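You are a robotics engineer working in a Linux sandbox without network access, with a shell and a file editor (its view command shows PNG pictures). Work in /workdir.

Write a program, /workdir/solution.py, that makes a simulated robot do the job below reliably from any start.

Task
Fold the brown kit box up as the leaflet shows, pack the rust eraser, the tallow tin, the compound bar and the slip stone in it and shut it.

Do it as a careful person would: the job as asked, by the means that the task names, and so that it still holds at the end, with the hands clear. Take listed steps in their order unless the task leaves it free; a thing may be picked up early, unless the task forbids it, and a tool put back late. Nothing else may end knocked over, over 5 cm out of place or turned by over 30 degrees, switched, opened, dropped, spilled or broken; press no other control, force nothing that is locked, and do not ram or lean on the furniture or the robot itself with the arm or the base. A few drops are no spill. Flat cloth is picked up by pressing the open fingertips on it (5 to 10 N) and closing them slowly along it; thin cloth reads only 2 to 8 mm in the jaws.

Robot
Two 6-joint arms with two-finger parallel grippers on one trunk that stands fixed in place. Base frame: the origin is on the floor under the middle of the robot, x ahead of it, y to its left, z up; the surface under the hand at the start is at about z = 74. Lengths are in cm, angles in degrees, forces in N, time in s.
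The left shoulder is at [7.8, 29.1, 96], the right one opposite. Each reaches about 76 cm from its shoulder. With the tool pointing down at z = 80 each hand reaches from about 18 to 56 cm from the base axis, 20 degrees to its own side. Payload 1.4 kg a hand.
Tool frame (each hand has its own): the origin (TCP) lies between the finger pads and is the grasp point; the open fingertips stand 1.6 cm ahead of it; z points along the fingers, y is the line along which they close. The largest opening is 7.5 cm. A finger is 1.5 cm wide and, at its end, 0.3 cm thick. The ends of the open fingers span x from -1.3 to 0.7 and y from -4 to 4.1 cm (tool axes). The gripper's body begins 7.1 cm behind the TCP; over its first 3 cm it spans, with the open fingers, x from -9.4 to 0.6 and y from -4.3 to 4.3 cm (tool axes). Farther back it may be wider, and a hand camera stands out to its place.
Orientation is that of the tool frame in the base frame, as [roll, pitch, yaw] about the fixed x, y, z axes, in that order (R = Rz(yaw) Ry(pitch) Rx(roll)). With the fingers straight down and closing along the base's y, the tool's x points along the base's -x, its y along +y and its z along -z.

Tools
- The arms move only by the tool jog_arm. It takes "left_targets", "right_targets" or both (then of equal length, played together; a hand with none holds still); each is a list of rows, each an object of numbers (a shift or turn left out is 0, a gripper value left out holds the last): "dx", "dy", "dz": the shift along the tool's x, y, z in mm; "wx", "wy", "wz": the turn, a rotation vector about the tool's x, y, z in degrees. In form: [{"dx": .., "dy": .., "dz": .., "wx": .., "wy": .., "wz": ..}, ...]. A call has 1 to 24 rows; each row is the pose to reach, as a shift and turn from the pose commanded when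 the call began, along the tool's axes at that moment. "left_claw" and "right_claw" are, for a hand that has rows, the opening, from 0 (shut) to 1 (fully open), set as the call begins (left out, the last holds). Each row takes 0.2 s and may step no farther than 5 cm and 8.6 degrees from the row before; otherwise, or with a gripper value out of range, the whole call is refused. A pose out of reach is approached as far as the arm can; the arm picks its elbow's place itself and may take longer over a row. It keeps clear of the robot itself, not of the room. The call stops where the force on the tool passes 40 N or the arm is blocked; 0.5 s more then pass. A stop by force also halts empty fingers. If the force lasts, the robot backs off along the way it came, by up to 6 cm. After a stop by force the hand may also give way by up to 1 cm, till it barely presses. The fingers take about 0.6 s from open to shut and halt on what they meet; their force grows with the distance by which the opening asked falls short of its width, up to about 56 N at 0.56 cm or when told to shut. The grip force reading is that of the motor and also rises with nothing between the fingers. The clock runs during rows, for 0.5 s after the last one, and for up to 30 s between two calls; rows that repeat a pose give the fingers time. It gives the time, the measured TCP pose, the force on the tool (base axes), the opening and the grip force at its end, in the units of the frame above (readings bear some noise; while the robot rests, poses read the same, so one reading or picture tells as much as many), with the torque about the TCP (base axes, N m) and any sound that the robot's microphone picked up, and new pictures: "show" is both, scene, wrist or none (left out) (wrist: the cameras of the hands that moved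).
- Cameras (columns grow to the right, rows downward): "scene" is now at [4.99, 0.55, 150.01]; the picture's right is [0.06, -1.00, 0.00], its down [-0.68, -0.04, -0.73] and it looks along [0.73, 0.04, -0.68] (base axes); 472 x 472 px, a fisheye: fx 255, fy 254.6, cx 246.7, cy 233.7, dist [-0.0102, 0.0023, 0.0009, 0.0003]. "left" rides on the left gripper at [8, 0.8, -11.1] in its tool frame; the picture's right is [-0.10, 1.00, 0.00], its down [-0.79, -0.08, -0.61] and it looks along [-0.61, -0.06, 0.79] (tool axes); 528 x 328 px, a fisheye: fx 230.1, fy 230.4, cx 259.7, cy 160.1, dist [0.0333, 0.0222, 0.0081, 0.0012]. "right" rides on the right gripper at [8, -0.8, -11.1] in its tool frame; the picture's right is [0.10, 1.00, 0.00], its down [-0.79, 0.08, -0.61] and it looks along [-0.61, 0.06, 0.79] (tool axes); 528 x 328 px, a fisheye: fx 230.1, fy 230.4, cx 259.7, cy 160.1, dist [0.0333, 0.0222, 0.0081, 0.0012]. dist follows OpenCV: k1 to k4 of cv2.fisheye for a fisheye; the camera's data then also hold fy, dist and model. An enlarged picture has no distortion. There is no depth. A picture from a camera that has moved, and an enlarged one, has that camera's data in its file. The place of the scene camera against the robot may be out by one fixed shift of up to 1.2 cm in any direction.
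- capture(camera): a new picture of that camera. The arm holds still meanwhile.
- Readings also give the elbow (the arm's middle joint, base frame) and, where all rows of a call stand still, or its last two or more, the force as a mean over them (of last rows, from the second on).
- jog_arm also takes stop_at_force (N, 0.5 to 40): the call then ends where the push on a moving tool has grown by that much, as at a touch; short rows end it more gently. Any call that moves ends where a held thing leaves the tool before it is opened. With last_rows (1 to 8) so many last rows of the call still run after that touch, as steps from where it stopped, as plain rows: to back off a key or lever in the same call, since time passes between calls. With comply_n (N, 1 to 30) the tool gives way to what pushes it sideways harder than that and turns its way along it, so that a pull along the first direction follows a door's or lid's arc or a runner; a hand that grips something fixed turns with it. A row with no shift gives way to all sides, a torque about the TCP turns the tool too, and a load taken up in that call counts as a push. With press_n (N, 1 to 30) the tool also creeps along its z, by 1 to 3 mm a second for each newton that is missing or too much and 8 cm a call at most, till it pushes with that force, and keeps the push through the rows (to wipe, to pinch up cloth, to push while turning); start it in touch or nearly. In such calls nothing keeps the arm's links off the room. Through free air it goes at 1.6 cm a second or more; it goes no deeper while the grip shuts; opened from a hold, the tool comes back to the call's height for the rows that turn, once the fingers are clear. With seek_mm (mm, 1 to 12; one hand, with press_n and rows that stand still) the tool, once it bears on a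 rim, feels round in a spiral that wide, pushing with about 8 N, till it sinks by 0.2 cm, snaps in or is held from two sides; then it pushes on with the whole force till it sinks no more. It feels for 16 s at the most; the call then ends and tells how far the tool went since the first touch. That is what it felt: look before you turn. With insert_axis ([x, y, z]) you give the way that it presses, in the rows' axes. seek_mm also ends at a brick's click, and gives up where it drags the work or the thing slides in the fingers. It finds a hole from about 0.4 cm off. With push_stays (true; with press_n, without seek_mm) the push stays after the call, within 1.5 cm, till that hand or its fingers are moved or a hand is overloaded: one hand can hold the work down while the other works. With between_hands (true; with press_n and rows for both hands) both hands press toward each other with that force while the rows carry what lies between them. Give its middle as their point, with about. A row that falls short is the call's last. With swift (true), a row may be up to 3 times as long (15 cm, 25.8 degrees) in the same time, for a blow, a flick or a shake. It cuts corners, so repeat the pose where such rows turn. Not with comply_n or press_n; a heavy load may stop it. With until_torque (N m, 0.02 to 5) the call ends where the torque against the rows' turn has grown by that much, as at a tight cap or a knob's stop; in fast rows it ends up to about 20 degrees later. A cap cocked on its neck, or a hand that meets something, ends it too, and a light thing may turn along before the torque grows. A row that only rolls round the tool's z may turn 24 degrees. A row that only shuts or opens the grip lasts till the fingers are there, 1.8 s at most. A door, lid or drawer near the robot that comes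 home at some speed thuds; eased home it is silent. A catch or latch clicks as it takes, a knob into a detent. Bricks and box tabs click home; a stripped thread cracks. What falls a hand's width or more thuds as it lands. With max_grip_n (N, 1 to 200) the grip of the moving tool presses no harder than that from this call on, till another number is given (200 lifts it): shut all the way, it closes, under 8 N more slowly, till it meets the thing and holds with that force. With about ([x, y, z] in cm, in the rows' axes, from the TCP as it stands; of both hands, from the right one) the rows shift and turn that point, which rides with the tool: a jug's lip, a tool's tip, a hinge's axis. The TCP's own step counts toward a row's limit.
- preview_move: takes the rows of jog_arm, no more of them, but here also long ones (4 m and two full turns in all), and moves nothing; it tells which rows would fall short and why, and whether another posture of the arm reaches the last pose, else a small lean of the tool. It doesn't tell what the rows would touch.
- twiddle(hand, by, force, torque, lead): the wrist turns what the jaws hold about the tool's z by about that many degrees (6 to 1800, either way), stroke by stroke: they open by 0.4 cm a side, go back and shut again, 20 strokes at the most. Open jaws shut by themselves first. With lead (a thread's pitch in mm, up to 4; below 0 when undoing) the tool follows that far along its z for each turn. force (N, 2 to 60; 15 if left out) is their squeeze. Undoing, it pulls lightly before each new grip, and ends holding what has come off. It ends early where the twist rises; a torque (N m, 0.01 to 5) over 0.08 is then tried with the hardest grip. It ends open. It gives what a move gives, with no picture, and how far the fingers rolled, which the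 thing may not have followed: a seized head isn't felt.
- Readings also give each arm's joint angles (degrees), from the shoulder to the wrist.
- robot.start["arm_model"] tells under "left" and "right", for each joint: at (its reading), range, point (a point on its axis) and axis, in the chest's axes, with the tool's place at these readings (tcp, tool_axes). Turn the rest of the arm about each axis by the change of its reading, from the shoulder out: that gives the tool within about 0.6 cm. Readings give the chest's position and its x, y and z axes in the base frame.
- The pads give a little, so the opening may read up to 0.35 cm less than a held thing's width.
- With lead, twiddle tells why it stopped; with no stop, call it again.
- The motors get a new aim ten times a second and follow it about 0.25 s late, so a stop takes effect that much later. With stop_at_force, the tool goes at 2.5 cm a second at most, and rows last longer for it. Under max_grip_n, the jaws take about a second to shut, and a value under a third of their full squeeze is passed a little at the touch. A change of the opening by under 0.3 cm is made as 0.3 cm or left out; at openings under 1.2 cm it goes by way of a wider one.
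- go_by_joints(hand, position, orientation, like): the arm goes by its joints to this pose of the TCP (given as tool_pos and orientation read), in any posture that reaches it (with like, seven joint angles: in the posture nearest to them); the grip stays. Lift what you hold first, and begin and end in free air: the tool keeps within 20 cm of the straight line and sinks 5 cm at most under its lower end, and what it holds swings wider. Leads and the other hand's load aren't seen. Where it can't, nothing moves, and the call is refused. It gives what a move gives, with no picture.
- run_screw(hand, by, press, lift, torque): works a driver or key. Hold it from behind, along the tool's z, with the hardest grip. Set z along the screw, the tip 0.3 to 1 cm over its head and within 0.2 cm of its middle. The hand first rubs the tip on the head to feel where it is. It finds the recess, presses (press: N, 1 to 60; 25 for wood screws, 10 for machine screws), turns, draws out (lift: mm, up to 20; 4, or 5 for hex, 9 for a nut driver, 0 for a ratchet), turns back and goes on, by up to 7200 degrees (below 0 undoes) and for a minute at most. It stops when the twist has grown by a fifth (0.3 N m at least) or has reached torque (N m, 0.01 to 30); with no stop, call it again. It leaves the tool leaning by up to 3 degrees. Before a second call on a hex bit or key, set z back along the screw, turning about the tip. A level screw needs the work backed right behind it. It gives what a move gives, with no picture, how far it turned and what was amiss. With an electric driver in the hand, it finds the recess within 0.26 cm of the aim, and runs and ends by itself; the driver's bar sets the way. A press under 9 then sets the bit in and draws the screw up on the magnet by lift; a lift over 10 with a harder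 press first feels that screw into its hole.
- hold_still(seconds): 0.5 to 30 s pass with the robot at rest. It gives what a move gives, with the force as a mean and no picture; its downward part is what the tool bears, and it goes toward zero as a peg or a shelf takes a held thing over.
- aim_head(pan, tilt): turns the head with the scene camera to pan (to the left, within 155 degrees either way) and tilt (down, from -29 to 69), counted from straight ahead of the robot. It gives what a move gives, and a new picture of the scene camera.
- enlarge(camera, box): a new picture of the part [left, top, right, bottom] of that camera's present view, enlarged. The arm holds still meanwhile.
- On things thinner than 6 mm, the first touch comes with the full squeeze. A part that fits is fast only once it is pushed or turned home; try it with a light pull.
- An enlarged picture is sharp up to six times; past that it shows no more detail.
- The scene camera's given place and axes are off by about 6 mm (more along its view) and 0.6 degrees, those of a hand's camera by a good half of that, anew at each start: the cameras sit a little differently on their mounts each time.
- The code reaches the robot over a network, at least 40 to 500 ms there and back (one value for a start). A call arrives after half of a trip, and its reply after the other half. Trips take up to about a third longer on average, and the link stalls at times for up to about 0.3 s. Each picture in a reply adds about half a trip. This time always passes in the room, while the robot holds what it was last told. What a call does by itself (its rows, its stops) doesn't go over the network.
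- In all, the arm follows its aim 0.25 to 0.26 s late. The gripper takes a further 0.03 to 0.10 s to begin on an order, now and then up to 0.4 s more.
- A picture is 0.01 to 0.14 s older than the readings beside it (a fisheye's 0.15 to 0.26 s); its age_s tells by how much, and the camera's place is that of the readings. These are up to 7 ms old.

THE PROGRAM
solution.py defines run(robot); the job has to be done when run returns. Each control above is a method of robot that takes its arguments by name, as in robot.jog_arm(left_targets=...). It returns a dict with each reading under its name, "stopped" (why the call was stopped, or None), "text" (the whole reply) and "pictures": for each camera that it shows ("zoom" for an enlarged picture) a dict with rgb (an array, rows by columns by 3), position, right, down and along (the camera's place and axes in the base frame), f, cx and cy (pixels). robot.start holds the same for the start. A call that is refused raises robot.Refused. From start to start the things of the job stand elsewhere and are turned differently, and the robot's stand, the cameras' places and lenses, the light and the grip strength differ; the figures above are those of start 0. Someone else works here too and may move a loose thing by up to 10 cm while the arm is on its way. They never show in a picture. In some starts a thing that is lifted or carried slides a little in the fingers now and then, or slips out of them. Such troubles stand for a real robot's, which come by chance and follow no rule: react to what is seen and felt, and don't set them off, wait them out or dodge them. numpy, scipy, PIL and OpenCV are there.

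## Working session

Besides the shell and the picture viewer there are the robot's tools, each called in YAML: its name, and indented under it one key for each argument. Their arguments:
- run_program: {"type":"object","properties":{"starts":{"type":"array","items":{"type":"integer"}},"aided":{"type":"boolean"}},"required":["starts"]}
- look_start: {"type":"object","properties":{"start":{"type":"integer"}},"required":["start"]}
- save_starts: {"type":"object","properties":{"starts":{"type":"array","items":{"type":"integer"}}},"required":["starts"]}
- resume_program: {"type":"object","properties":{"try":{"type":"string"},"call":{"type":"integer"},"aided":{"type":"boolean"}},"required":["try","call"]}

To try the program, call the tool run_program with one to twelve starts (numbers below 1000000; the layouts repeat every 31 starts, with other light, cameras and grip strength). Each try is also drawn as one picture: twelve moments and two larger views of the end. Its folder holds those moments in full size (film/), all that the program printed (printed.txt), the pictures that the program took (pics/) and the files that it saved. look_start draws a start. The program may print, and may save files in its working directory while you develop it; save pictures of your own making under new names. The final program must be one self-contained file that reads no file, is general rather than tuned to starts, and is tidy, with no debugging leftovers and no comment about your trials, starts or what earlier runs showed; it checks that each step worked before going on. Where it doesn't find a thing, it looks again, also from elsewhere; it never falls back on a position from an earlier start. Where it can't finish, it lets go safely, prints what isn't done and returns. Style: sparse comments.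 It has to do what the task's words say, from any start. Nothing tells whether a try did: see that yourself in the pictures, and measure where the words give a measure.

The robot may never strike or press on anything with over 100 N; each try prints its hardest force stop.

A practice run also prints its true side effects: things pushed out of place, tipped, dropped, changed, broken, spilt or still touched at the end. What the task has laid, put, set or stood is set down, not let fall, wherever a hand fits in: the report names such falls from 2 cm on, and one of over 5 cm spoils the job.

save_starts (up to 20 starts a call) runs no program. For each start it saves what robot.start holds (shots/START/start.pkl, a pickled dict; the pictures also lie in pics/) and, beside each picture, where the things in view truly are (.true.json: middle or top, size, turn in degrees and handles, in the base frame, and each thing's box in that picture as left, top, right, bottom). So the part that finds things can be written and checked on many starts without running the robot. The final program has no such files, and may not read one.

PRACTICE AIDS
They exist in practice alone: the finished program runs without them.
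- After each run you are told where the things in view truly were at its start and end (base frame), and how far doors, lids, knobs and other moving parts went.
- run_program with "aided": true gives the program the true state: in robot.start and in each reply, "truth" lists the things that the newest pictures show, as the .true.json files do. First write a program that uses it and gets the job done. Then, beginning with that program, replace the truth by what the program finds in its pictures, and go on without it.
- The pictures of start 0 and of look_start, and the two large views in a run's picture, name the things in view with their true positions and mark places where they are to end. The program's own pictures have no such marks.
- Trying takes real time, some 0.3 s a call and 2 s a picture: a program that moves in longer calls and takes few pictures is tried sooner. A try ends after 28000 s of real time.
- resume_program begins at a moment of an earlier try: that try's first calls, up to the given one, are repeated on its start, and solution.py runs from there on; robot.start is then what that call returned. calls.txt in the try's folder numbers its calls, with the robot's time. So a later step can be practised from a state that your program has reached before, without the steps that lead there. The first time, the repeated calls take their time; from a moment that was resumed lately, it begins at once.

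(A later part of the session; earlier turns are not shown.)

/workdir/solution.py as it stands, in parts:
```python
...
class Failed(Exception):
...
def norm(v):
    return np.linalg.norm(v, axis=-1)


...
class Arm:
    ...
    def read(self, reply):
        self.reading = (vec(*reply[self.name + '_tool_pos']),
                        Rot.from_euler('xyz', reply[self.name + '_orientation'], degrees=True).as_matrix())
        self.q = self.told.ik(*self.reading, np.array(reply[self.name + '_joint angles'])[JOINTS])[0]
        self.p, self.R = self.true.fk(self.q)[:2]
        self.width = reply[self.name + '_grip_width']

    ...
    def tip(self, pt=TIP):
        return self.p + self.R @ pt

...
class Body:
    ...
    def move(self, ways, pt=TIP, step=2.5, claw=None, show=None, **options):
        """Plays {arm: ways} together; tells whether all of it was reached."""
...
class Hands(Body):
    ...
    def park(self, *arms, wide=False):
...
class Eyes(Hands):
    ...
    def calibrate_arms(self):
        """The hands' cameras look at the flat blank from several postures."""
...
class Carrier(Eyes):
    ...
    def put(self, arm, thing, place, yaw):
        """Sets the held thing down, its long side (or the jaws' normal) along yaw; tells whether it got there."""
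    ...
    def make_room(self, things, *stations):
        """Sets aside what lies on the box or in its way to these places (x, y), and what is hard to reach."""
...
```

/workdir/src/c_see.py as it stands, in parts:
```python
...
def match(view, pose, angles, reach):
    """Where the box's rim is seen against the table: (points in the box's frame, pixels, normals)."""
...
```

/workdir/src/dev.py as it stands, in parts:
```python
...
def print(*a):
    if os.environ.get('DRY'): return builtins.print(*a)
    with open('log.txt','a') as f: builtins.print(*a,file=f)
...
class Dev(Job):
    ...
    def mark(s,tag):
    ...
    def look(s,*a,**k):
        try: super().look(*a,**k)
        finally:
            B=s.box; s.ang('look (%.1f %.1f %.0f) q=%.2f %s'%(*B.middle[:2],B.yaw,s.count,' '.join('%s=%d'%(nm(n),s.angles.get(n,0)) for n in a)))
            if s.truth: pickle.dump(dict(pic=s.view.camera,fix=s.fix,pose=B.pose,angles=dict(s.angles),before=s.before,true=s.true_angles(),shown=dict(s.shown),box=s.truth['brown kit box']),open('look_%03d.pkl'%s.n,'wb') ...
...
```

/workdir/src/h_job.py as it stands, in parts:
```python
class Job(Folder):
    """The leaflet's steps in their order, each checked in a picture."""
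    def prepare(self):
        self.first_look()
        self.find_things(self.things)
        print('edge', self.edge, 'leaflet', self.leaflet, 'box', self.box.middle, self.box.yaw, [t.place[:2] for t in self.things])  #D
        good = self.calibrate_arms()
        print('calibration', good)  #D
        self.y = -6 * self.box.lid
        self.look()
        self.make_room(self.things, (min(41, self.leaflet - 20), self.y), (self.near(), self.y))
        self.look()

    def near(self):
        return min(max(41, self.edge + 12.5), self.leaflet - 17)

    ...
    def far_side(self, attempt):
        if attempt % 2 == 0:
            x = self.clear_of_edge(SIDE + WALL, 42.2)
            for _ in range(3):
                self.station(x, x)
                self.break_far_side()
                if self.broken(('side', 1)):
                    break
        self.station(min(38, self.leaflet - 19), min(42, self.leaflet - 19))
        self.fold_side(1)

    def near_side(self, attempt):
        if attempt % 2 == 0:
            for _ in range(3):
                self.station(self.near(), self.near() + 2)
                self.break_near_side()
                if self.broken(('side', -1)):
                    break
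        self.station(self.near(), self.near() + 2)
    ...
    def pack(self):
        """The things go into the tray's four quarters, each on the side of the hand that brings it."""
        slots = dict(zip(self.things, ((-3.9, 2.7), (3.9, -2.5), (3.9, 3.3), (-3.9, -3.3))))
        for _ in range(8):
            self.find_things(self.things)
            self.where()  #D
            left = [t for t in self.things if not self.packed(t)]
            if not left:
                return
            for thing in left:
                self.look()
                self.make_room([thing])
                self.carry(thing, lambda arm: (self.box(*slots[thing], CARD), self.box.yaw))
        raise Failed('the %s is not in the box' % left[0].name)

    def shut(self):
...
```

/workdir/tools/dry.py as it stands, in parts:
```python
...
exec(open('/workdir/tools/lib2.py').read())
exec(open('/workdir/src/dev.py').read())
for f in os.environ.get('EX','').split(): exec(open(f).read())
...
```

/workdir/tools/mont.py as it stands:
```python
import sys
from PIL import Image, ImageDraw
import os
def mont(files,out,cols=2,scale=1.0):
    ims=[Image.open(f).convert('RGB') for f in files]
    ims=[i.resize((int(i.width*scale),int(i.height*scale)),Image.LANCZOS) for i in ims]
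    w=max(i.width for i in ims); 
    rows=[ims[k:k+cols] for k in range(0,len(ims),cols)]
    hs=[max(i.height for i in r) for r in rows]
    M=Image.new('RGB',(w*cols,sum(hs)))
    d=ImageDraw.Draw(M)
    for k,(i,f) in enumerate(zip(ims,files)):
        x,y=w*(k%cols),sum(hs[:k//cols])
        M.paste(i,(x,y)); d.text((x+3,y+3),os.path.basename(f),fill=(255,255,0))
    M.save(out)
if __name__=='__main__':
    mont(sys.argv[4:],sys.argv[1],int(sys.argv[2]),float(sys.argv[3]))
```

```bash
cd /workdir; python3 - <<'EOF'
def sub(f,a,b,n=1):
    s=open(f).read(); assert s.count(a)>=1,(f,a); open(f,'w').write(s.replace(a,b) if n==0 else s.replace(a,b,n))
def cut(f,a,b,new):
    s=open(f).read(); i=s.index(a); j=s.index(b,i) if b else len(s); open(f,'w').write(s[:i]+new+s[j:])
h='src/h_job.py'
cut(h,"        good = self.calibrate_arms()","    def near(",'''        for _ in range(3):
            before = self.box
            good = self.calibrate_arms()
            print('calibration', good)  #D
            self.look()
            if min(good) >= 3 and norm(self.box.middle - before.middle) < 0.7:
                break
        else:
            raise Failed('the hand cameras do not make out the blank')
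        self.y = -6 * self.box.lid
        self.make_room(self.things, (min(41, self.leaflet - 20), self.y), (self.near(), self.y))
        self.look()
        self.mark('ready')  #D

''')
sub(h,"            if not left:\n                return\n","            if not left:\n                self.mark('packed')  #D\n                return\n")
s=open(h).read()
s+='''
    def let_go(self):
        """Puts back what a hand carries, takes all push off and brings the hands clear."""
        if self.load:
            arm, thing = self.load
            self.put(arm, thing, thing.place, thing.yaw)
        for arm in self.arms:
            self.move({arm: [(arm.tip(), arm.R)] * 3}, claw=0.6, max_grip_n=200)
        self.park()


def run(robot):
    job = Job(robot)
    steps = [('getting ready', job.prepare), ('the side walls', job.sides), ('the ears', job.ears),
             ('the front wall', job.front_wall), ('the back wall', job.lid_creases), ('the wings and the flap', job.lid_parts),
             ('packing', job.pack), ('shutting the lid', job.shut)]
    steps = steps[FIRST:]  #D
    for i, (_, step) in enumerate(steps):
        try:
            step()
        except (Failed, robot.Refused) as trouble:
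            print('Stopped: %s. Not done: %s.' % (trouble, ', '.join(name for name, _ in steps[i:])))
            try:
                job.let_go()
            except (Failed, robot.Refused) as trouble:
                print('The hands may not be clear: %s.' % trouble)
            return
    print('The box is folded, packed and shut.')
'''
open(h,'w').write(s)
s=open('src/dev.py').read()+"\nJob=Dev\nFIRST=0\n"; open('src/dev.py','w').write(s)
EOF
cat > tools/mk.py <<'EOF'
#!/usr/bin/env python3
# mk.py files... [@run_start:mark]
import sys,glob,base64,zlib
src=''.join(open(f).read() for f in sorted(glob.glob('/workdir/src/[a-y]_*.py')))+open('/workdir/src/dev.py').read()
for a in sys.argv[1:]:
    if a[0]=='@':
        r,m=a[1:].split(':'); f=glob.glob('/workdir/runs/%s/mark_%s_*.pkl'%(r,m))[0]
        src+='\nFIRST=%d\n'%dict(ready=1,far=1,sides=2,ears=3,prefront=3,front=4,creased=4,back=5,flap=5,raised=6,packed=7)[m]
        src+='\nRES=%r\n'%base64.b64encode(zlib.compress(open(f,'rb').read())).decode(); print(f)
    else: src+=open(a).read()
open('/workdir/solution.py','w').write(src)
EOF
cat > tools/sum.sh <<'EOF'
#!/bin/bash
# short summary of each start of the last (or RUN) try
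N=${RUN:-$(ls /workdir/runs | sort | tail -1 | cut -c1-3)}
for R in /workdir/runs/${N}_*; do echo "== $(basename $R) $(grep -E '^(edge|calib)' $R/log.txt | sed -E 's/box.*//; s/np.int64//g; s/(\.[0-9])[0-9]+/\1/g' | tr '\n' ' ')"; grep MARK $R/log.txt | cut -c6- | tr '\n' ' '; echo; grep -E "^  \[|SOUND|Stopped|The " $R/log.txt | sed -E 's/, approached as far as the arm can//; s/the arm can.t take that pose from this posture; //; s/ hand out of reach//' | cut -c1-130 | head -${1:-8}; done
EOF
chmod +x tools/sum.sh; python3 tools/mk.py; python3 -c "compile(open('solution.py').read(),'s','exec')"
```

```text
(no output)
```

run_program:
  starts: [5,23,20,1]
  aided: true

```text
start 5: the program ran to its end; ended at 875 s after 421 calls; force stops 4, the hardest at 40 N; side effects: care box on the floor; picture: runs/058_start5/film.png
truly, at the start (base frame, cm): brown kit box middle [52.1, 3.3, 74.1], turned 23.0 degrees; rust eraser middle [73.7, 44.6, 75.0], turned 52.0 degrees; brown kit box inside top [52.0, 3.5, 74.3], turned 23.0 degrees; tallow tin middle [54.4, -45.9, 75.0], turned 108.0 degrees; compound bar middle [44.1, 33.0, 75.3], turned 144.0 degrees; slip stone middle [68.3, -43.2, 74.9], turned 129.0 degrees; brown kit box left lid wing middle [32.8, 19.8, 74.1], turned to 0.0 degrees (shut 90.0, open 0.0); brown kit box left back ear middle [36.3, 8.8, 74.1], turned to 0.0 degrees (shut 90.0, open 0.0); brown kit box lid middle [43.3, 23.9, 74.1], turned to -0.0 degrees (shut 90.0, open 0.0); brown kit box back wall middle [47.6, 13.9, 74.1], turned to 0.0 degrees (shut 90.0, open 0.0); brown kit box left side middle [40.7, -1.5, 74.1], turned to 0.0 degrees (shut 90.0, open 0.0); brown kit box lid flap middle [39.2, 33.5, 74.1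], turned to 0.0 degrees (shut 90.0, open 0.0); brown kit box right lid wing middle [53.6, 28.7, 74.1], turned to 0.0 degrees (shut 90.0, open 0.0); brown kit box right back ear middle [59.1, 18.6, 74.1], turned to 0.0 degrees (shut 90.0, open 0.0); brown kit box left front ear middle [45.1, -11.9, 74.1], turned to 0.0 degrees (shut 90.0, open 0.0); brown kit box right side middle [63.5, 8.2, 74.1], turned to -0.0 degrees (shut 90.0, open 0.0)
truly, at the end (base frame, cm): brown kit box middle [-4.0, -72.8, 0.2], turned -75.0 degrees; rust eraser middle [73.6, 44.7, 75.0], turned 51.0 degrees; brown kit box inside top [-3.8, -72.8, 0.3], turned -75.0 degrees; tallow tin middle [54.4, -45.9, 75.0], turned 108.0 degrees; compound bar middle [42.0, 47.4, 75.0], turned -153.0 degrees; slip stone middle [59.8, -40.3, 74.9], turned 129.0 degrees
truly, parts that move: brown kit box left lid wing turns from 90 (shut) to 0 (open) degrees: 0 at the start, 0 to 1.4 on the way, 1.1 at the end; brown kit box left back ear turns from 90 (shut) to 0 (open) degrees: 0 at the start, -1.3 to 164.7 on the way, 88.2 at the end; brown kit box lid turns from 90 (shut) to 0 (open) degrees: -0 at the start, -1 to 0.1 on the way, -0.1 at the end; brown kit box back wall turns from 90 (shut) to 0 (open) degrees: 0 at the start, -5.9 to 10.5 on the way, -1.2 at the end; brown kit box left side turns from 90 (shut) to 0 (open) degrees: 0 at the start, -2.4 to 135 on the way, 78.9 at the end; brown kit box lid flap turns from 90 (shut) to 0 (open) degrees: 0 at the start, 0 to 0.4 on the way, 0.3 at the end; brown kit box right lid wing turns from 90 (shut) to 0 (open) degrees: 0 at the start, 0 to 4.1 on the way, 1 at the end; brown kit box right back ear turns from 90 (shut) to 0 (open) degrees: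 0 at the start, -3.5 to 165.8 on the way, 89 at the end

start 23: the program ran to its end; ended at 972 s after 368 calls; force stops 0; side effects: none; picture: runs/058_start23/film.png
truly, at the start (base frame, cm): brown kit box middle [31.2, 0.9, 74.1], turned 0.0 degrees; rust eraser middle [47.7, 39.1, 75.0], turned 89.0 degrees; brown kit box inside top [31.2, 1.1, 74.3], turned 0.0 degrees; tallow tin middle [30.3, -30.5, 75.0], turned 103.0 degrees; compound bar middle [40.0, 46.4, 75.0], turned -150.0 degrees; slip stone middle [49.5, -24.9, 74.9], turned 87.0 degrees; brown kit box front wall middle [31.1, -10.5, 74.1], turned to -0.0 degrees (shut 90.0, open 0.0); brown kit box wall top middle [31.1, -13.6, 74.1], turned to -0.0 degrees (shut 90.0, open 0.0); brown kit box lid middle [31.3, 23.2, 74.1], turned to 0.0 degrees (shut 90.0, open 0.0); brown kit box inner wall middle [31.0, -16.7, 74.1], turned to -0.0 degrees (shut 90.0, open 0.0); brown kit box back wall middle [31.3, 12.3, 74.1], turned to -0.0 degrees (shut 90.0, open 0.0); brown kit box right lid wing middle [42.7, 23.5, 74.1], turned to 0.0 degrees (shut 90.0, open 0.0); brown kit box right front ear middle [43.5, -10.4, 74.1], turned to -0.0 degrees (shut 90.0, open 0.0); brown kit box lid flap middle [31.4, 33.7, 74.1], turned to 0.0 degrees (shut 90.0, open 0.0); brown kit box left front ear middle [18.7, -10.3, 74.1], turned to -0.0 degrees (shut 90.0, open 0.0); brown kit box left lid wing middle [20.0, 23.7, 74.1], turned to 0.0 degrees (shut 90.0, open 0.0)
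truly, at the end (base frame, cm): brown kit box middle [37.2, -5.5, 74.2], turned 0.0 degrees; rust eraser middle [47.7, 39.1, 75.0], turned 89.0 degrees; brown kit box inside top [37.2, -5.4, 74.3], turned 0.0 degrees; tallow tin middle [34.9, -35.1, 75.0], turned 93.0 degrees; compound bar middle [40.0, 46.4, 75.0], turned -150.0 degrees; slip stone middle [53.0, -32.5, 74.9], turned -3.0 degrees; brown kit box lid flap middle [37.2, 27.2, 74.2], turned to 0.2 degrees (shut 90.0, open 0.0); brown kit box inner wall middle [37.3, -23.1, 74.2], turned to -0.0 degrees (shut 90.0, open 0.0); brown kit box wall top middle [37.3, -20.0, 74.2], turned to 0.1 degrees (shut 90.0, open 0.0); brown kit box left front ear middle [24.9, -16.8, 74.2], turned to 0.1 degrees (shut 90.0, open 0.0); brown kit box front wall middle [37.3, -17.0, 74.2], turned to -0.0 degrees (shut 90.0, open 0.0); brown kit box left lid wing middle [25.8, 17.1, 74.2], turned to 0.1 degrees (shut 90.0, open 0.0); brown kit box lid middle [37.2, 16.8, 74.2], turned to -0.0 degrees (shut 90.0, open 0.0); brown kit box right front ear middle [49.7, -16.8, 74.2], turned to 0.0 degrees (shut 90.0, open 0.0); brown kit box right lid wing middle [48.5, 17.2, 74.2], turned to 0.1 degrees (shut 90.0, open 0.0); brown kit box left side middle [24.8, -5.6, 74.2], turned to 0.0 degrees (shut 90.0, open 0.0)
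truly, parts that move: brown kit box front wall turns from 90 (shut) to 0 (open) degrees: -0 at the start, -0 to 0.1 on the way, -0 at the end; brown kit box wall top turns from 90 (shut) to 0 (open) degrees: -0 at the start, -0 to 0.2 on the way, 0.1 at the end; brown kit box lid turns from 90 (shut) to 0 (open) degrees: 0 at the start, -0.1 to 0 on the way, -0 at the end; brown kit box inner wall turns from 90 (shut) to 0 (open) degrees: -0 at the start, -0 to -0 on the way, -0 at the end; brown kit box back wall turns from 90 (shut) to 0 (open) degrees: -0 at the start, -0 to 0.1 on the way, 0 at the end; brown kit box right lid wing turns from 90 (shut) to 0 (open) degrees: 0 at the start, 0 to 0.1 on the way, 0.1 at the end; brown kit box right front ear turns from 90 (shut) to 0 (open) degrees: -0 at the start, -0 to 0.1 on the way, 0 at the end; brown kit box lid flap turns from 90 (shut) to 0 (open) degrees: 0 at the start, 0 to 0.3 on the way, 0.2 at the end

start 20: the program ran to its end; ended at 583 s after 275 calls; force stops 1, the hardest at 40 N; side effects: sl cap0 was pushed out of place; picture: runs/058_start20/film.png
truly, at the start (base frame, cm): brown kit box middle [44.7, -13.9, 74.2], turned -157.0 degrees; rust eraser middle [31.1, 32.8, 75.0], turned -101.0 degrees; brown kit box inside top [44.8, -14.0, 74.3], turned -157.0 degrees; tallow tin middle [30.4, -51.0, 75.0], turned 41.0 degrees; compound bar middle [49.1, 29.2, 75.0], turned -21.0 degrees; slip stone middle [28.7, -32.1, 74.9], turned 17.0 degrees; brown kit box right back ear middle [37.8, -29.2, 74.2], turned to -0.0 degrees (shut 90.0, open 0.0); brown kit box inner wall middle [37.7, 2.2, 74.2], turned to 0.0 degrees (shut 90.0, open 0.0); brown kit box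 wall top middle [38.9, -0.6, 74.2], turned to -0.0 degrees (shut 90.0, open 0.0); brown kit box right side middle [33.3, -18.8, 74.2], turned to -0.0 degrees (shut 90.0, open 0.0); brown kit box right lid wing middle [43.3, -39.2, 74.2], turned to -0.0 degrees (shut 90.0, open 0.0); brown kit box back wall middle [49.3, -24.4, 74.2], turned to -0.1 degrees (shut 90.0, open 0.0); brown kit box front wall middle [40.2, -3.4, 74.2], turned to 0.0 degrees (shut 90.0, open 0.0); brown kit box right front ear middle [28.9, -8.5, 74.2], turned to 0.0 degrees (shut 90.0, open 0.0); brown kit box lid middle [53.6, -34.4, 74.2], turned to 0.1 degrees (shut 90.0, open 0.0); brown kit box left front ear middle [51.6, 1.4, 74.2], turned to 0.0 degrees (shut 90.0, open 0.0)
truly, at the end (base frame, cm): brown kit box middle [24.7, 50.9, 74.2], turned -116.0 degrees; rust eraser middle [31.1, 32.9, 75.0], turned -102.0 degrees; brown kit box inside top [24.9, 50.8, 74.3], turned -116.0 degrees; tallow tin middle [30.4, -51.0, 75.0], turned 41.0 degrees; compound bar middle [49.4, 30.7, 75.0], turned 35.0 degrees; slip stone middle [29.3, -41.2, 74.9], turned -26.0 degrees; brown kit box right back ear middle [29.1, 41.0, 77.2], turned to 89.4 degrees (shut 90.0, open 0.0); brown kit box right side middle [20.3, 42.0, 76.9], turned to 85.3 degrees (shut 90.0, open 0.0); brown kit box right lid wing middle [40.0, 30.8, 75.6], turned to 4.1 degrees (shut 90.0, open 0.0); brown kit box back wall middle [35.0, 45.9, 74.4], turned to 1.3 degrees (shut 90.0, open 0.0); brown kit box left back ear middle [35.7, 54.4, 78.0], turned to 89.3 degrees (shut 90.0, open 0.0); brown kit box lid middle [44.7, 41.1, 75.5], turned to 5.0 degrees (shut 90.0, open 0.0); brown kit box right front ear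 middle [14.1, 48.3, 77.0], turned to 90.1 degrees (shut 90.0, open 0.0); brown kit box left side middle [29.4, 60.5, 76.8], turned to 67.6 degrees (shut 90.0, open 0.0); brown kit box lid flap middle [54.0, 36.5, 76.8], turned to 1.1 degrees (shut 90.0, open 0.0); brown kit box left front ear middle [20.7, 61.7, 77.8], turned to 90.2 degrees (shut 90.0, open 0.0)
truly, parts that move: brown kit box right back ear turns from 90 (shut) to 0 (open) degrees: -0 at the start, -18.5 to 166.8 on the way, 89.4 at the end; brown kit box inner wall turns from 90 (shut) to 0 (open) degrees: 0 at the start, -0.9 to 121.2 on the way, 21.7 at the end; brown kit box wall top turns from 90 (shut) to 0 (open) degrees: -0 at the start, -0 to 60.6 on the way, 20.1 at the end; brown kit box right side turns from 90 (shut) to 0 (open) degrees: -0 at the start, -0 to 142.9 on the way, 85.3 at the end; brown kit box right lid wing turns from 90 (shut) to 0 (open) degrees: -0 at the start, -0 to 6.6 on the way, 4.1 at the end; brown kit box back wall turns from 90 (shut) to 0 (open) degrees: -0.1 at the start, -2.3 to 12.9 on the way, 1.3 at the end; brown kit box front wall turns from 90 (shut) to 0 (open) degrees: 0 at the start, -0.2 to 91.2 on the way, 20.8 at the end; brown kit box right front ear turns from 90 (shut) to 0 (open) degrees: 0 at the start, -18.5 to 167.6 on the way, 90.1 at the end

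start 1: the program ran to its end; ended at 674 s after 293 calls; force stops 0; side effects: care box on the floor; picture: runs/058_start1/film.png
truly, at the start (base frame, cm): brown kit box middle [43.0, -5.8, 74.1], turned 5.0 degrees; rust eraser middle [28.8, 29.8, 75.0], turned -16.0 degrees; brown kit box inside top [43.0, -5.7, 74.3], turned 5.0 degrees; tallow tin middle [32.6, -39.8, 75.0], turned 162.0 degrees; compound bar middle [45.7, 39.8, 75.0], turned -84.0 degrees; slip stone middle [56.1, -33.9, 74.9], turned 162.0 degrees; brown kit box left front ear middle [31.7, -18.2, 74.1], turned to -0.0 degrees (shut 90.0, open 0.0); brown kit box left side middle [30.7, -7.0, 74.1], turned to 0.0 degrees (shut 90.0, open 0.0); brown kit box left back ear middle [29.6, 4.2, 74.1], turned to 0.0 degrees (shut 90.0, open 0.0); brown kit box left lid wing middle [29.6, 15.7, 74.1], turned to 0.0 degrees (shut 90.0, open 0.0); brown kit box front wall middle [44.1, -17.2, 74.1], turned to -0.0 degrees (shut 90.0, open 0.0); brown kit box wall top middle [44.4, -20.3, 74.1], turned to -0.0 degrees (shut 90.0, open 0.0); brown kit box inner wall middle [44.7, -23.3, 74.1], turned to -0.0 degrees (shut 90.0, open 0.0); brown kit box back wall middle [41.9, 5.5, 74.1], turned to -0.0 degrees (shut 90.0, open 0.0); brown kit box lid middle [40.9, 16.4, 74.1], turned to 0.0 degrees (shut 90.0, open 0.0); brown kit box lid flap middle [39.9, 26.8, 74.1], turned to 0.0 degrees (shut 90.0, open 0.0)
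truly, at the end (base frame, cm): brown kit box middle [-0.9, -71.7, 0.1], turned -126.0 degrees; rust eraser middle [32.6, 38.7, 75.0], turned 18.0 degrees; brown kit box inside top [-0.8, -71.8, 0.3], turned -126.0 degrees; tallow tin middle [38.2, -20.5, 75.0], turned -163.0 degrees; compound bar middle [45.7, 39.8, 75.0], turned -84.0 degrees; slip stone middle [59.4, -38.2, 74.9], turned -139.0 degrees
truly, parts that move: brown kit box left front ear turns from 90 (shut) to 0 (open) degrees: -0 at the start, -10.4 to 167.4 on the way, 90.8 at the end; brown kit box left side turns from 90 (shut) to 0 (open) degrees: 0 at the start, 0 to 139.7 on the way, 82.5 at the end; brown kit box left back ear turns from 90 (shut) to 0 (open) degrees: 0 at the start, -10.3 to 164.9 on the way, 89.6 at the end; brown kit box left lid wing turns from 90 (shut) to 0 (open) degrees: 0 at the start, 0 to 4.4 on the way, 4.1 at the end; brown kit box front wall turns from 90 (shut) to 0 (open) degrees: -0 at the start, -29.4 to 91.6 on the way, -9.7 at the end; brown kit box wall top turns from 90 (shut) to 0 (open) degrees: -0 at the start, -0 to 59.5 on the way, 12.5 at the end; brown kit box inner wall turns from 90 (shut) to 0 (open) degrees: -0 at the start, -9.6 to 121.3 on the way, 6.9 at the end; brown kit box back wall turns from 90 (shut) to 0 (open) degrees: -0 at the start, -2.3 to 20.7 on the way, 6.2 at the end
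```

```bash
cd /workdir; tools/sum.sh 12
```

```text
== 058_start1 edge 23.0 leaflet 67.5  calibration [(7), (7)] 
ready 28 far 82 sides 120 ears 187 prefront 201 
  [277]  left: row 7 (row 7: the arm would meet the robot's body; short by 1.4 cm and 2.0 degrees)
  [279] stopped in row 6 (left hand): the arm was blocked (arm near the other arm); the commanded 
  [280]  left: row 1 (row 1: the arm would meet the other arm; short by 0.4 cm and 0.0 degrees)
  [281]  left: row 1 (row 1: the arm would meet the other arm; short by 1.1 cm and 1.0 degrees)
  [282]  left: row 1 (row 1: the arm would meet the other arm; short by 1.0 cm and 1.0 degrees)
Stopped: the box is not found. Not done: the front wall, the back wall, the wings and the flap, packing, shutting the lid.
  SOUND 292 thud, thud, thud
== 058_start20 edge 23.0 leaflet 68.5  calibration [(7), (7)] 
ready 39 far 94 sides 133 ears 185 prefront 199 
  [258] stopped in row 9 (right hand): the force on the tool passed its limit at 40 N (the reading
Stopped: the box is not found as it should be. Not done: the front wall, the back wall, the wings and the flap, packing, shutting 
== 058_start23 edge 19.0 leaflet 54.5  calibration [(7), (6)] 
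ready 39 far 201 
  [55] stopped in row 17 (right hand): the arm was blocked (arm near the robot's body); the comma
  [56]  right: row 12 (row 12: the arm would meet the robot's body; short by 0.7 cm and 0.0 degrees)
  [57]  right: row 1 (row 1: the arm would meet the robot's body; short by 0.5 cm and 1.0 degrees)
  [68]  right: row 17 (row 17: the arm would meet the robot's body; short by 1.5 cm and 0.0 degrees)
  [69]  right: row 2 (row 2: the arm would meet the robot's body; short by 0.7 cm and 0.0 degrees)
  [70]  right: row 1 (row 1: the arm would meet the robot's body; short by 0.4 cm and 1.0 degrees)
  [81]  right: row 17 (row 17: the arm would meet the robot's body; short by 1.2 cm and 0.0 degrees)
  [82]  right: row 1 (row 1: the arm would meet the robot's body; short by 0.5 cm and 0.0 degrees)
  [83]  right: row 1 (row 1: the arm would meet the robot's body; short by 0.4 cm and 1.0 degrees)
  [143] stopped in row 1 (right hand): the arm was blocked (arm near the robot's body); the comman right: row 1 (row 1: the arm wo
  [144]  right: row 2 (row 2: the arm would meet the robot's body; short by 0.6 cm and 1.0 degrees)
  [156]  right: row 1 (row 1: the arm would meet the robot's body; short by 0.5 cm and 0.0 degrees)
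== 058_start5 edge 37.5 leaflet 77.0  calibration [(5), (5)] 
ready 56 far 114 sides 201 ears 325 prefront 345 
  [25] stopped in row 1 (left hand): the force on the tool passed its limit at 40 N (the readings
  [26] stopped in row 4 (left hand): the force on the tool passed its limit at 40 N (the readings
  [27] stopped in row 9 (left hand): the arm was blocked; the commanded pose is now the measured 
  [372]  right: row 9 (row 9: the arm would meet the other arm; short by 0.1 cm and 10.0 degrees)
  [376] stopped in row 5 (right hand): the force on the tool passed its limit at 40 N (the reading
  [386] stopped in row 5 (right hand): the force on the tool passed its limit at 40 N (the reading
  [408]  right: row 2 (row 2: the arm would meet the other arm; short by 1.4 cm and 1.0 degrees)
  [412]  right: row 2 (row 2: joint 4 at its end (1 is at the shoulder); short by 2.6 cm and 0.0 degrees)
  [414]  right: row 1 (row 1: joint 4 at its end (1 is at the shoulder); short by 1.1 cm and 0.0 degrees)
Stopped: the box is not found. Not done: the front wall, the back wall, the wings and the flap, packing, shutting the lid.
  [419]  left: row 11 (row 11: joint 6 at its end (1 is at the shoulder); short by 0.7 cm and 2.0 degrees)
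  SOUND 420 thud, thud
```

```bash
cd /workdir; cat > tools/lg.sh <<'EOF'
#!/bin/bash
# lg.sh run_start from to [grep -v pattern]
awk -v a=${2:-0} -v b=${3:-9999} '{if (match($0,/\[[0-9]+\]/)) n=substr($0,RSTART+1,RLENGTH-2)+0; if (n>=a && n<=b) print}' /workdir/runs/$1/log.txt | sed -E 's/ +/ /g; s/\[ /[/g; s/ \]/]/g; s/array//g; s/, approached as far as the arm can//; s/the arm can.t take that pose from this posture; //; s/ w [0-9.]+$/&/; s/([0-9])\.([] ])/\1\2/g' | grep -E "${4:-.}" | cut -c1-150
EOF
chmod +x tools/lg.sh; tools/lg.sh 058_start1 0 201 "look|over:|pinched:"; tools/lg.sh 058_start1 202 262
```

```text
[16] look (43.3 -6.0 5) q=0.99 : | 43.0 -5.8 5 
[28] look (43.3 -6.0 5) q=0.99 : | 43.0 -5.8 5 
[37] look (42.2 -5.9 4) q=0.99 : | 41.9 -5.8 4 
[43] look (41.7 -6.1 2) q=0.99 : | 41.4 -5.9 2 
[56] look (42.0 -6.3 3) q=0.99 side+=8: lid 0, side- 1, wing+ 1, back 0 | 41.7 -6.1 3 
[77] over: side+ 138, ear+- -6, ear++ -6 | 41.7 -6.1 3 
[82] look (42.0 -6.3 3) q=0.99 side+=85: ear+- -1 | 41.7 -6.1 3 
[96] look (42.0 -6.6 5) q=0.99 side-=11: wing- 4, side- 13, back 0 | 41.7 -6.4 5 
[115] over: side- 140, ear-- -10, ear-+ -10 | 41.7 -6.4 5 
[120] look (42.0 -6.6 5) q=0.99 side-=82: ear-- -1, side- 83 | 41.7 -6.4 5 
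[128] pinched: ear-- 167 | 41.9 -6.2 6 
[133] look (42.1 -6.4 6) q=0.99 ear--=94: ear-- 93, side- 84 | 41.9 -6.2 6 
[139] look (42.0 -6.2 3) q=0.99 : | 41.7 -6.0 3 
[148] look (41.9 -6.1 2) q=0.99 : | 41.7 -5.9 2 
[156] pinched: ear+- 163 | 41.5 -5.6 0 
[161] look (41.7 -5.7 -0) q=0.99 ear+-=90: ear+- 90 | 41.5 -5.6 0 
[169] pinched: ear++ 164 | 41.5 -5.8 1 
[174] look (41.8 -6.0 1) q=0.99 ear++=96: | 41.5 -5.8 1 
[182] pinched: ear-+ 165 | 42.0 -6.2 -1 
[187] look (42.3 -6.4 -2) q=0.99 ear-+=93: side- 84 | 42.1 -6.2 -1 
[201] look (42.2 -6.3 -1) q=0.99 front=7: front 8, back 0 | 42.0 -6.2 -1 
[204] hold l at [-0.5 3.5 0.6] off [-0.1 0.1 -0.2] F [-0.6 -1.7 -15.6] w 0.0
[211] up: inner 4, top 4, front 88 | 41.9 -6.2 -1 
[211] up r at [-0.1 -8.3 10.1] off [-0.1 0.3 0.1] F [-0.2 2.3 0] w 7.49
[213] rolled: top 58, inner 21, front 92, ear-- 103, ear+- 102 | 41.9 -6.2 -1 
[213] rolled r at [-0.2 -4.1 6.5] off [-0.2 0.3 0.5] F [-0.2 1.2 -9] w 7.49
[215] rolled: top 44, inner 60, ear-- 98, ear+- 99 | 41.9 -6.2 -1 
[215] rolled r at [-0.1 -4.3 5] off [-0.1 0.6 1] F [0.3 -0 -12.2] w 7.49
[217] rolled: top 54, front 88, inner 91, ear-- 89, ear+- 89, side- 86, side+ 86 | 41.9 -6.2 -1 
[217] rolled r at [-0.1 -6 2.9] off [-0.1 0.4 0.4] F [-0.1 -3.1 -8.9] w 7.49
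[224] pinched: inner 120, front 90, top 60, side- 88, side+ 88 | 41.9 -6.5 -1 
[224] pinch r at [-0.1 -8.8 2.6] off [0 0 0.2] F [-0.2 0 -11] w 0.83
[227] released: inner 71, top 34, front 52, side- 84, side+ 83 | 41.9 -6.5 -1 
[229] on top r at [0 -8.4 6.4] off [0.1 -0.1 0.5] F [0.3 -0.3 -6.7] w 0.0
[231] pressed: inner 80, top 36, front 58, ear-- 98, ear+- 100, side+ 85 | 41.9 -6.5 -1 
[231] pressed r at [0 -7.8 6] off [-0 0.7 -0.4] F [-0 -0.9 -16.4] w 0.0
[233] pressed: inner 82, top 38, front 60, ear-- 102, ear+- 103, side- 90, side+ 90 | 41.9 -6.5 -1 
[233] pressed r at [-0.2 -7.2 5.4] off [-0.2 0.5 -0.6] F [-0.3 -0.7 -28.1] w 0.0
[237] look (42.2 -6.7 -1) q=0.97 front=48: top 34, inner 71, ear-- 93, front 52, ear+- 90, side- 84 | 41.9 -6.5 -1 
[240] hold l at [-0.6 3.4 0.6] off [-0.2 0 -0.2] F [-0.4 -1.6 -15.2] w 0.0
[243] up: side+ 83 | 41.9 -6.5 -1 
[243] up r at [-0.2 -7.9 7.7] off [-0.2 0.8 0.7] F [-0.6 1.5 -1] w 7.49
[245] rolled: front 29 | 41.9 -6.5 -1 
[245] rolled r at [-0.3 -6 4.8] off [-0.3 -1.6 -1.2] F [-0.8 3.2 -4.6] w 7.49
[247] rolled: front 40, top 32 | 41.9 -6.5 -1 
[247] rolled r at [-0.6 -6.4 2.4] off [-0.6 -1.4 -1.6] F [-0.8 0.8 -2.9] w 7.49
[249] rolled: | 41.9 -6.5 -1 
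[249] rolled r at [-0.7 -8.9 1] off [-0.7 -2.5 -1.5] F [-0.4 0.2 -2.6] w 7.49
[256] pinched: top 7, front 87, inner -2 | 42.0 -6.5 -1 
[256] pinch r at [-0.4 -8.9 3.8] off [0.1 -0 0.2] F [-0.5 -0.1 -11.6] w 0.29
[259] released: inner 21, top 20, front 63 | 42.0 -6.5 -1 
[261] on top r at [4 -6.6 7.9] off [6.9 3.2 2.1] F [-5 -3.5 -4.9] w 1.4
```

```bash
cd /workdir; tools/lg.sh 053_start7 0 236 | head -30; echo; tools/lg.sh 058_start20 199 236; echo;  tools/lg.sh 058_start5 345 385
```

```text
 SOUND 220 click, click
[221] pinched: inner 100 | 42.8 -6.0 1 
[221] pinch r at [0.1 -8.9 1.1] off [0 0.1 -0.1] F [-0.5 -0.1 -9.8] w 0.93
[224] released: top 80 | 42.8 -6.0 1 
[226] on top r at [-0.3 -8.5 6.1] off [-0.2 0.1 0.2] F [0.3 -0.5 -5.7] w 0.0
[228] pressed: | 42.8 -6.0 1 
[228] pressed r at [-0.5 -8.2 5.7] off [-0.2 0.3 -0.3] F [0 -0.6 -16.8] w 0.0
[230] pressed: top 82, inner 97 | 42.8 -6.0 1 
[230] pressed r at [-0.8 -8.2 5.4] off [-0.3 0 -0.3] F [-0.3 -0.2 -29] w 0.0
 [232] left hand out of reach: row 6 (row 6: the arm would meet the other arm; short by 0.6 cm and 0.0 degrees)
[234] look (42.4 -6.5 1) n=260: | 42.8 -6.0 1 
MARK front 234

[199] look (43.2 5.9 -1) q=0.99 front=8: front 8, back 0 | 43.1 5.3 179 
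MARK prefront 199
[202] hold r at [0.1 3.4 0.7] off [-0.2 0.1 -0.2] F [-0.2 -1.9 -15.4] w 0.0
[209] up: inner 4, top 4, front 89 | 43.1 5.3 179 
[209] up l at [-0.3 -8.2 10.2] off [-0.3 0.5 0.2] F [-0.3 2 -0.1] w 7.48
[211] rolled: top 56, inner 34, ear-- 103, ear+- 98 | 43.1 5.3 179 
[211] rolled l at [-0.3 -4.1 6.1] off [-0.3 0.3 0.1] F [-0.2 0.8 -7.4] w 7.5
[213] rolled: top 48, inner 77, ear-- 95, ear+- 94 | 43.1 5.3 179 
[213] rolled l at [-0.3 -4.9 4.1] off [-0.3 0 0.1] F [-0.5 -0 -8.9] w 7.5
[215] rolled: top 49, inner 95, ear-- 90, ear+- 90, side+ 86 | 43.1 5.3 179 
[215] rolled l at [-0.2 -5.9 2.9] off [-0.2 0.5 0.4] F [-0.2 -3.1 -8.9] w 7.5
[222] pinched: inner 119, top 60, side+ 88 | 43.2 5.6 179 
[222] pinch l at [-0.3 -9 1.7] off [-0 0 -0.8] F [-1 -0.4 -7.2] w 0.9
[225] released: inner 70, top 34, front 52, side+ 83 | 43.2 5.6 179 
[227] on top l at [-0.3 -8.7 6.6] off [-0.4 -0.1 0.7] F [0.7 -0.5 -8.2] w 0.0
[229] pressed: inner 83, top 36, front 56, ear-- 94, ear+- 99, side+ 88, side- 89 | 43.2 5.6 179 
[229] pressed l at [-0.4 -8 6] off [-0.2 0.7 -0.5] F [-0.3 -1.1 -16.4] w 0.0
[231] pressed: top 38 | 43.2 5.6 179 
[231] pressed l at [-0.7 -8 5.4] off [-0.3 0 -0.6] F [-0.6 -0.3 -28.3] w 0.0
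[235] look (43.2 6.2 -1) q=0.97 front=48: top 34, inner 70, ear-- 91, front 52, ear+- 92, side- 86 | 43.2 5.6 179 

[345] look (48.0 -6.1 -0) q=0.96 front=7: front 8, side- 81, back 0 | 48.1 -6.7 0 
MARK prefront 345
[348] hold l at [-0.5 3 0.5] off [-0.3 -0 -0.4] F [-0.6 -1.3 -14.8] w 0.0
[355] up: inner 4, top 5, front 90 | 48.0 -6.7 0 
[355] up r at [-0 -7.9 9.9] off [-0 0.7 -0.1] F [-0.3 1 0.8] w 7.46
[357] rolled: top 54, inner 20, front 93, ear-- 107, ear+- 107 | 48.0 -6.7 0 
[357] rolled r at [-0.2 -3.9 6.7] off [-0.2 0.5 0.7] F [-0 0.9 -9.2] w 7.49
[359] rolled: top 39, inner 51, ear-- 105, ear+- 105 | 48.0 -6.7 0 
[359] rolled r at [-0.1 -4.1 5.7] off [-0.1 0.8 1.7] F [0.4 -0 -13.7] w 7.49
[361] rolled: top 34, inner 61 | 48.0 -6.7 0 
[361] rolled r at [-0 -4.5 5.4] off [-0 1.9 2.9] F [1.3 -3.7 -15.4] w 7.5
[368] pinched: top 49, inner 116, front 90, ear-- 90, ear+- 90, side- 87, side+ 87 | 48.0 -6.7 0 
[368] pinch r at [-0.1 -8.2 4.2] off [0 -0 -0.2] F [-0.1 -0 -9.4] w 1.23
[371] released: inner 68, top 26, front 52, side- 81, side+ 82 | 48.0 -6.7 0 
 [372] right hand out of reach: row 9 (row 9: the arm would meet the other arm; short by 0.1 cm and 10.0 degrees)
[373] on top r at [0.8 -7.8 6.5] off [0.9 0.1 0.7] F [0 -0.3 -5.5] w 0.0
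[375] pressed: inner 87, top 31, front 41 | 48.0 -6.7 0 
[375] pressed r at [0.8 -7.7 6.3] off [-0.1 0.1 -0.2] F [-0.3 -0.5 -17.7] w 0.0
 [376] stopped in row 5 (right hand): the force on the tool passed its limit at 40 N (the reading
[377] pressed: inner 90, top 32, ear+- 92, ear-- 93, side- 85, side+ 85 | 48.0 -6.8 0 
[377] pressed r at [0.8 -7.9 6.2] off [0 -0 0] F [-0 -0 -0] w 0.02
[381] look (47.9 -6.2 -0) q=0.97 front=37: inner 68, top 26, ear-- 89, side- 81, ear+- 88 | 48.0 -6.8 0 
[384] hold l at [-0.5 3.1 0.4] off [-0.2 -0 -0.4] F [-0.2 -1.4 -14.4] w 0.0
```

```bash
cd /workdir; for r in 049 050 051 052; do echo == $r; tools/lg.sh ${r}_start7 208 250 "pinch|rolled:|SOUND|releas|press|grip|ease" | head -24; done; grep -l "click" runs/*/log.txt runs/*/printed.txt old/* 2>/dev/null | head -20
```

```text
== 049
[208] rolled: top 78, inner 40, front 82, side+ 91, side- 91 | 42.9 -5.5 1 
[212] pinched: top 80, inner 86, front 90, ear-- 90, ear+- 91, side+ 89, side- 89 | 42.9 -5.9 1 
[212] pinch r at [0.2 -8.4 3.8] off [0.2 -0.1 2.3] F [0.3 1 -20.1] w 1.29
[217] pressed: inner 65, front 24, top 58, ear+- 89, side+ 84, side- 86 | 42.9 -5.9 1 
[217] pressed r at [-0.7 -8.6 1.8] off [-0.7 -0.6 -3.8] F [-1.1 -0.6 -4.5] w 0.0
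== 050
[208] rolled: top 70, inner 19, front 85 | 42.9 -5.5 1 
[210] rolled: top 85, inner 28, front 83, ear-- 91, side+ 90, side- 90 | 42.9 -5.5 1 
[212] rolled: front 88, top 74, inner 77, ear+- 90 | 42.9 -5.5 1 
[214] pinched: inner 88, top 80 | 42.8 -5.8 1 
[214] pinch r at [0.1 -8.2 1.7] off [0.1 0 -0.5] F [-0.3 -0.5 -1.9] w 1.77
[216] pinched: inner 108, front 90, top 72, side+ 88, side- 88 | 42.8 -5.8 1 
[216] pinch r at [0.1 -8.6 1.3] off [-0 -0.4 -0.4] F [-0.4 0.2 -24.8] w 0.87
[219] released: | 42.8 -5.8 1 
[223] pressed: inner 106 | 42.8 -5.8 1 
[223] pressed r at [-0.4 -7.2 1.7] off [-0.4 0.7 -3.5] F [-1 -2.5 -7.1] w 0.0
== 051
[208] rolled: top 69, inner 20, front 85 | 42.9 -5.5 1 
[210] rolled: top 84, inner 32, front 83, ear+- 90, side+ 90, side- 90 | 42.9 -5.5 1 
[212] rolled: front 87, top 70, inner 78, ear-- 90 | 42.9 -5.5 1 
[214] pinched: inner 90, front 89, top 79 | 42.8 -5.7 1 
[214] pinch r at [0.2 -8.1 1.7] off [0.2 0.1 -0.5] F [-0.4 -0.5 -2] w 1.74
[216] pinched: inner 109, top 71, side- 88 | 42.9 -5.7 1 
[216] pinch r at [0.1 -8.5 1.4] off [-0 -0.4 -0.3] F [-0.4 0.2 -25] w 0.87
[219] released: inner 68, top 43, front 65, side+ 87 | 42.9 -5.7 1 
[223] pressed: inner 70, top 46, front 52, side- 86 | 42.9 -5.7 1 
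[223] pressed r at [-0.2 -7.8 6.1] off [-0.2 0.3 -0.3] F [-0.2 -0.7 -17.4] w 0.0
[225] pressed: inner 73, front 56, ear-- 95, ear+- 99, side+ 89, side- 90 | 42.8 -5.7 1 
[225] pressed r at [-0.3 -7.2 5.4] off [-0.1 0.6 -0.6] F [-0.4 -0.7 -27.8] w 0.0
== 052
[208] rolled: top 76, inner 14, front 86, side+ 86 | 42.9 -5.5 1 
[210] rolled: top 86, inner 27, front 83, ear-- 89, ear+- 90, side+ 90, side- 90 | 42.9 -5.5 1 
[212] rolled: front 88, inner 73, top 84 | 42.9 -5.5 1 
[214] pinched: inner 86, top 81 | 42.8 -6.0 1 tilt 1
[214] pinch r at [-0 -8.4 2.1] off [-0 -0.2 -0.7] F [-0.4 -0.3 0.8] w 1.8
MARK pinch 214
[216] pinched 35 5: inner 109, top 71 | 42.8 -6.0 1 
[216] pinch r at [0.1 -8.8 1.8] off [0.1 -0.4 -0.3] F [-0.3 0.5 -3.7] w 0.87
[218] pinched 35 28: top 72 | 42.8 -6.0 1 
[218] pinch r at [0.1 -9 1.4] off [0 -0.2 -0.4] F [-0.3 -0 -26.6] w 0.87
[220] pinched 28 28: inner 108, top 72 | 42.8 -6.0 1 
[220] pinch r at [0.1 -9 1.3] off [-0 -0.1 -0.1] F [-0 -0.1 -27.7] w 0.87
[222] pinched 22 26: inner 105, top 75 | 42.8 -6.0 1 
[222] pinch r at [0.1 -9 1.3] off [0 -0 0] F [0.1 -0 -25.8] w 0.9
[224] pinched 16 20: inner 102, top 78 | 42.8 -6.0 1 
[224] pinch r at [0.1 -9 1.2] off [-0 0.1 -0.1] F [-0.3 -0.1 -19.8] w 0.9
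[226] pinched 10 13: | 42.8 -6.0 1 
[226] pinch r at [0.1 -8.9 1.3] off [0 0.1 0.1] F [-0.4 -0 -13.6] w 0.93
[228] pinched 5 7: inner 101, top 79 | 42.8 -6.0 1 
[228] pinch r at [0.1 -8.9 1.2] off [0 0 -0.1] F [-0.6 -0.1 -7] w 0.93
[231] released: top 78 | 42.8 -6.0 1 
runs/053_start7/log.txt
runs/035_start1/printed.txt
```

```bash
cd /workdir; tools/lg.sh 052_start7 200 213; tools/lg.sh 051_start7 204 212 "r at"; grep -B25 -A6 click runs/035_start1/printed.txt | cut -c1-170 | head -50
```

```text
[206] up: inner 6, top 7, back 0, front 88 | 42.9 -5.5 1 
[206] up r at [0.3 -7.5 11.4] off [0.3 1.1 1.4] F [-1.1 1.1 -2] w 7.5
[208] rolled: top 76, inner 14, front 86, side+ 86 | 42.9 -5.5 1 
[208] rolled r at [0.3 -3.5 6] off [0.3 0.9 0] F [-0.7 -1 -5.3] w 7.5
[210] rolled: top 86, inner 27, front 83, ear-- 89, ear+- 90, side+ 90, side- 90 | 42.9 -5.5 1 
[210] rolled r at [0.3 -4.1 4.2] off [0.3 0.8 0.2] F [-0.6 -1.4 -8.1] w 7.5
[212] rolled: front 88, inner 73, top 84 | 42.9 -5.5 1 
[212] rolled r at [0.1 -6.2 1.3] off [0.1 0.2 -1.2] F [-0.7 -4 -2] w 7.5
[206] up r at [0.3 -7.6 11.4] off [0.3 1.1 1.4] F [-1.1 1.3 -2.2] w 7.5
[208] rolled r at [0.4 -3.4 6.3] off [0.4 1 0.3] F [-1 -0.7 -6.7] w 7.5
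[210] rolled r at [0.3 -3.9 4] off [0.3 1 0] F [-0.8 -1.9 -7.3] w 7.5
[212] rolled r at [0.2 -5.7 1.9] off [0.2 0.7 -0.6] F [-0.5 -4.5 -3.9] w 7.5
[155] pinched 16 15: front wall 90, inner wall 100, Lback ear 72, Lfront ear 90, Lside 88, Rback ear 98, Rfront ear 90, Rside 88, wall top 72 | [39.0, -8.6, 74.1] -3.0 0
[155] pinch r at [-0.  -7.9  2.9] off [-0.   0.2  0.2] F [  0.3   0.  -15.5] w 1.26
['stopped', 'text', 't', 'left_tool_pos', 'left_orientation', 'left_wrist_force', 'left_mean force', 'left_moment', 'left_grip_width', 'left_finger_force', 'left_joint an
[156] pinched 22 22: front wall 90, inner wall 102, Lback ear 72, Lfront ear 91, Lside 88, Rback ear 98, Rfront ear 90, Rside 88, wall top 70 | [39.0, -8.6, 74.1] -3.0 0
[156] pinch r at [-0.1 -7.9  2.8] off [-0.1  0.2  0.1] F [  0.3  -0.  -22. ] w 1.19
[157] pinched 22 30: front wall 90, inner wall 103, Lback ear 72, Lfront ear 91, Lside 88, Rback ear 98, Rfront ear 90, Rside 88, wall top 70 | [39.0, -8.6, 74.1] -3.0 0
[157] pinch r at [-0.3 -8.   2.5] off [-0.3  0.1 -0.2] F [ -0.   -0.1 -29. ] w 1.19
[158] pinched 30 32: front wall 90, inner wall 106, Lback ear 72, Lfront ear 90, Lside 88, Rback ear 98, Rfront ear 90, Rside 88, wall top 74 | [39.0, -8.6, 74.1] -3.0 0
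[158] pinch r at [-0.4 -8.2  1.7] off [-0.4 -0.1 -1. ] F [ -0.3  -0.3 -26.7] w 0.86
  [159] stopped in row 2 (right hand): the force on the tool passed its limit at 40 N (the reading
[161] rolled: front wall 90, inner wall 106, Lback ear 72, Lfront ear 90, Lside 88, Rback ear 98, Rfront ear 90, Rside 88, wall top 73 | [39.0, -8.7, 74.1] -3.0 0
MARK front 162
  SOUND ['heard: click, click'] ['heard']
  [165]  heard: click, click
[165] p r at [-0.2 -7.8  5.7] off [-0.1  0.2 -0.3] F [ -0.2  -0.2 -16.4] w 0.0
[166] top: front wall 90, inner wall 99, Lback ear 72, Lfront ear 90, Lside 89, Rback ear 97, Rfront ear 90, Rside 89, wall top 81 | [38.0, -12.3, 74.1] -4.0 0
[167] p r at [-0.6 -7.9  5. ] off [-0.4 -0.  -0.7] F [ -0.6   0.2 -29. ] w 0.0
[168] top: front wall 90, inner wall 94, Lback ear 72, Lfront ear 90, Lside 89, Rback ear 97, Rfront ear 90, Rside 89, wall top 85 | [38.0, -12.3, 74.1] -4.0 0
[171] left: front wall 90, inner wall 94, Lfront ear 90, Lside 89, Rfront ear 90, Rside 89, wall top 85 | [38.0, -12.3, 74.2] -4.0 0
MARK seat 171
```

```bash
cd /workdir; ls runs/052_start7/pics/*right.png runs/058_start1/pics/2[3-7]*right.png | tr '\n' ' '; python3 tools/mont.py /tmp/a.png 4 0.72 $(ls runs/052_start7/pics/*right.png | grep -v /000 | head -4) $(ls runs/058_start1/pics/*right.png | awk -F/ '$4+0>225' | head -8)
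```

```text
runs/052_start7/pics/248_right.png runs/052_start7/pics/250_right.png runs/052_start7/pics/252_right.png runs/052_start7/pics/254_right.png runs/052_start7/pics/256_right.png runs/052_start7/pics/258_right.png runs/052_start7/pics/260_right.png runs/052_start7/pics/262_right.png runs/052_start7/pics/264_right.png runs/052_start7/pics/266_right.png runs/052_start7/pics/268_right.png runs/052_start7/pics/270_right.png runs/052_start7/pics/274_right.png runs/058_start1/pics/250_right.png runs/058_start1/pics/252_right.png runs/058_start1/pics/254_right.png runs/058_start1/pics/256_right.png runs/058_start1/pics/264_right.png runs/058_start1/pics/267_right.png runs/058_start1/pics/271_right.png runs/058_start1/pics/274_right.png 
```

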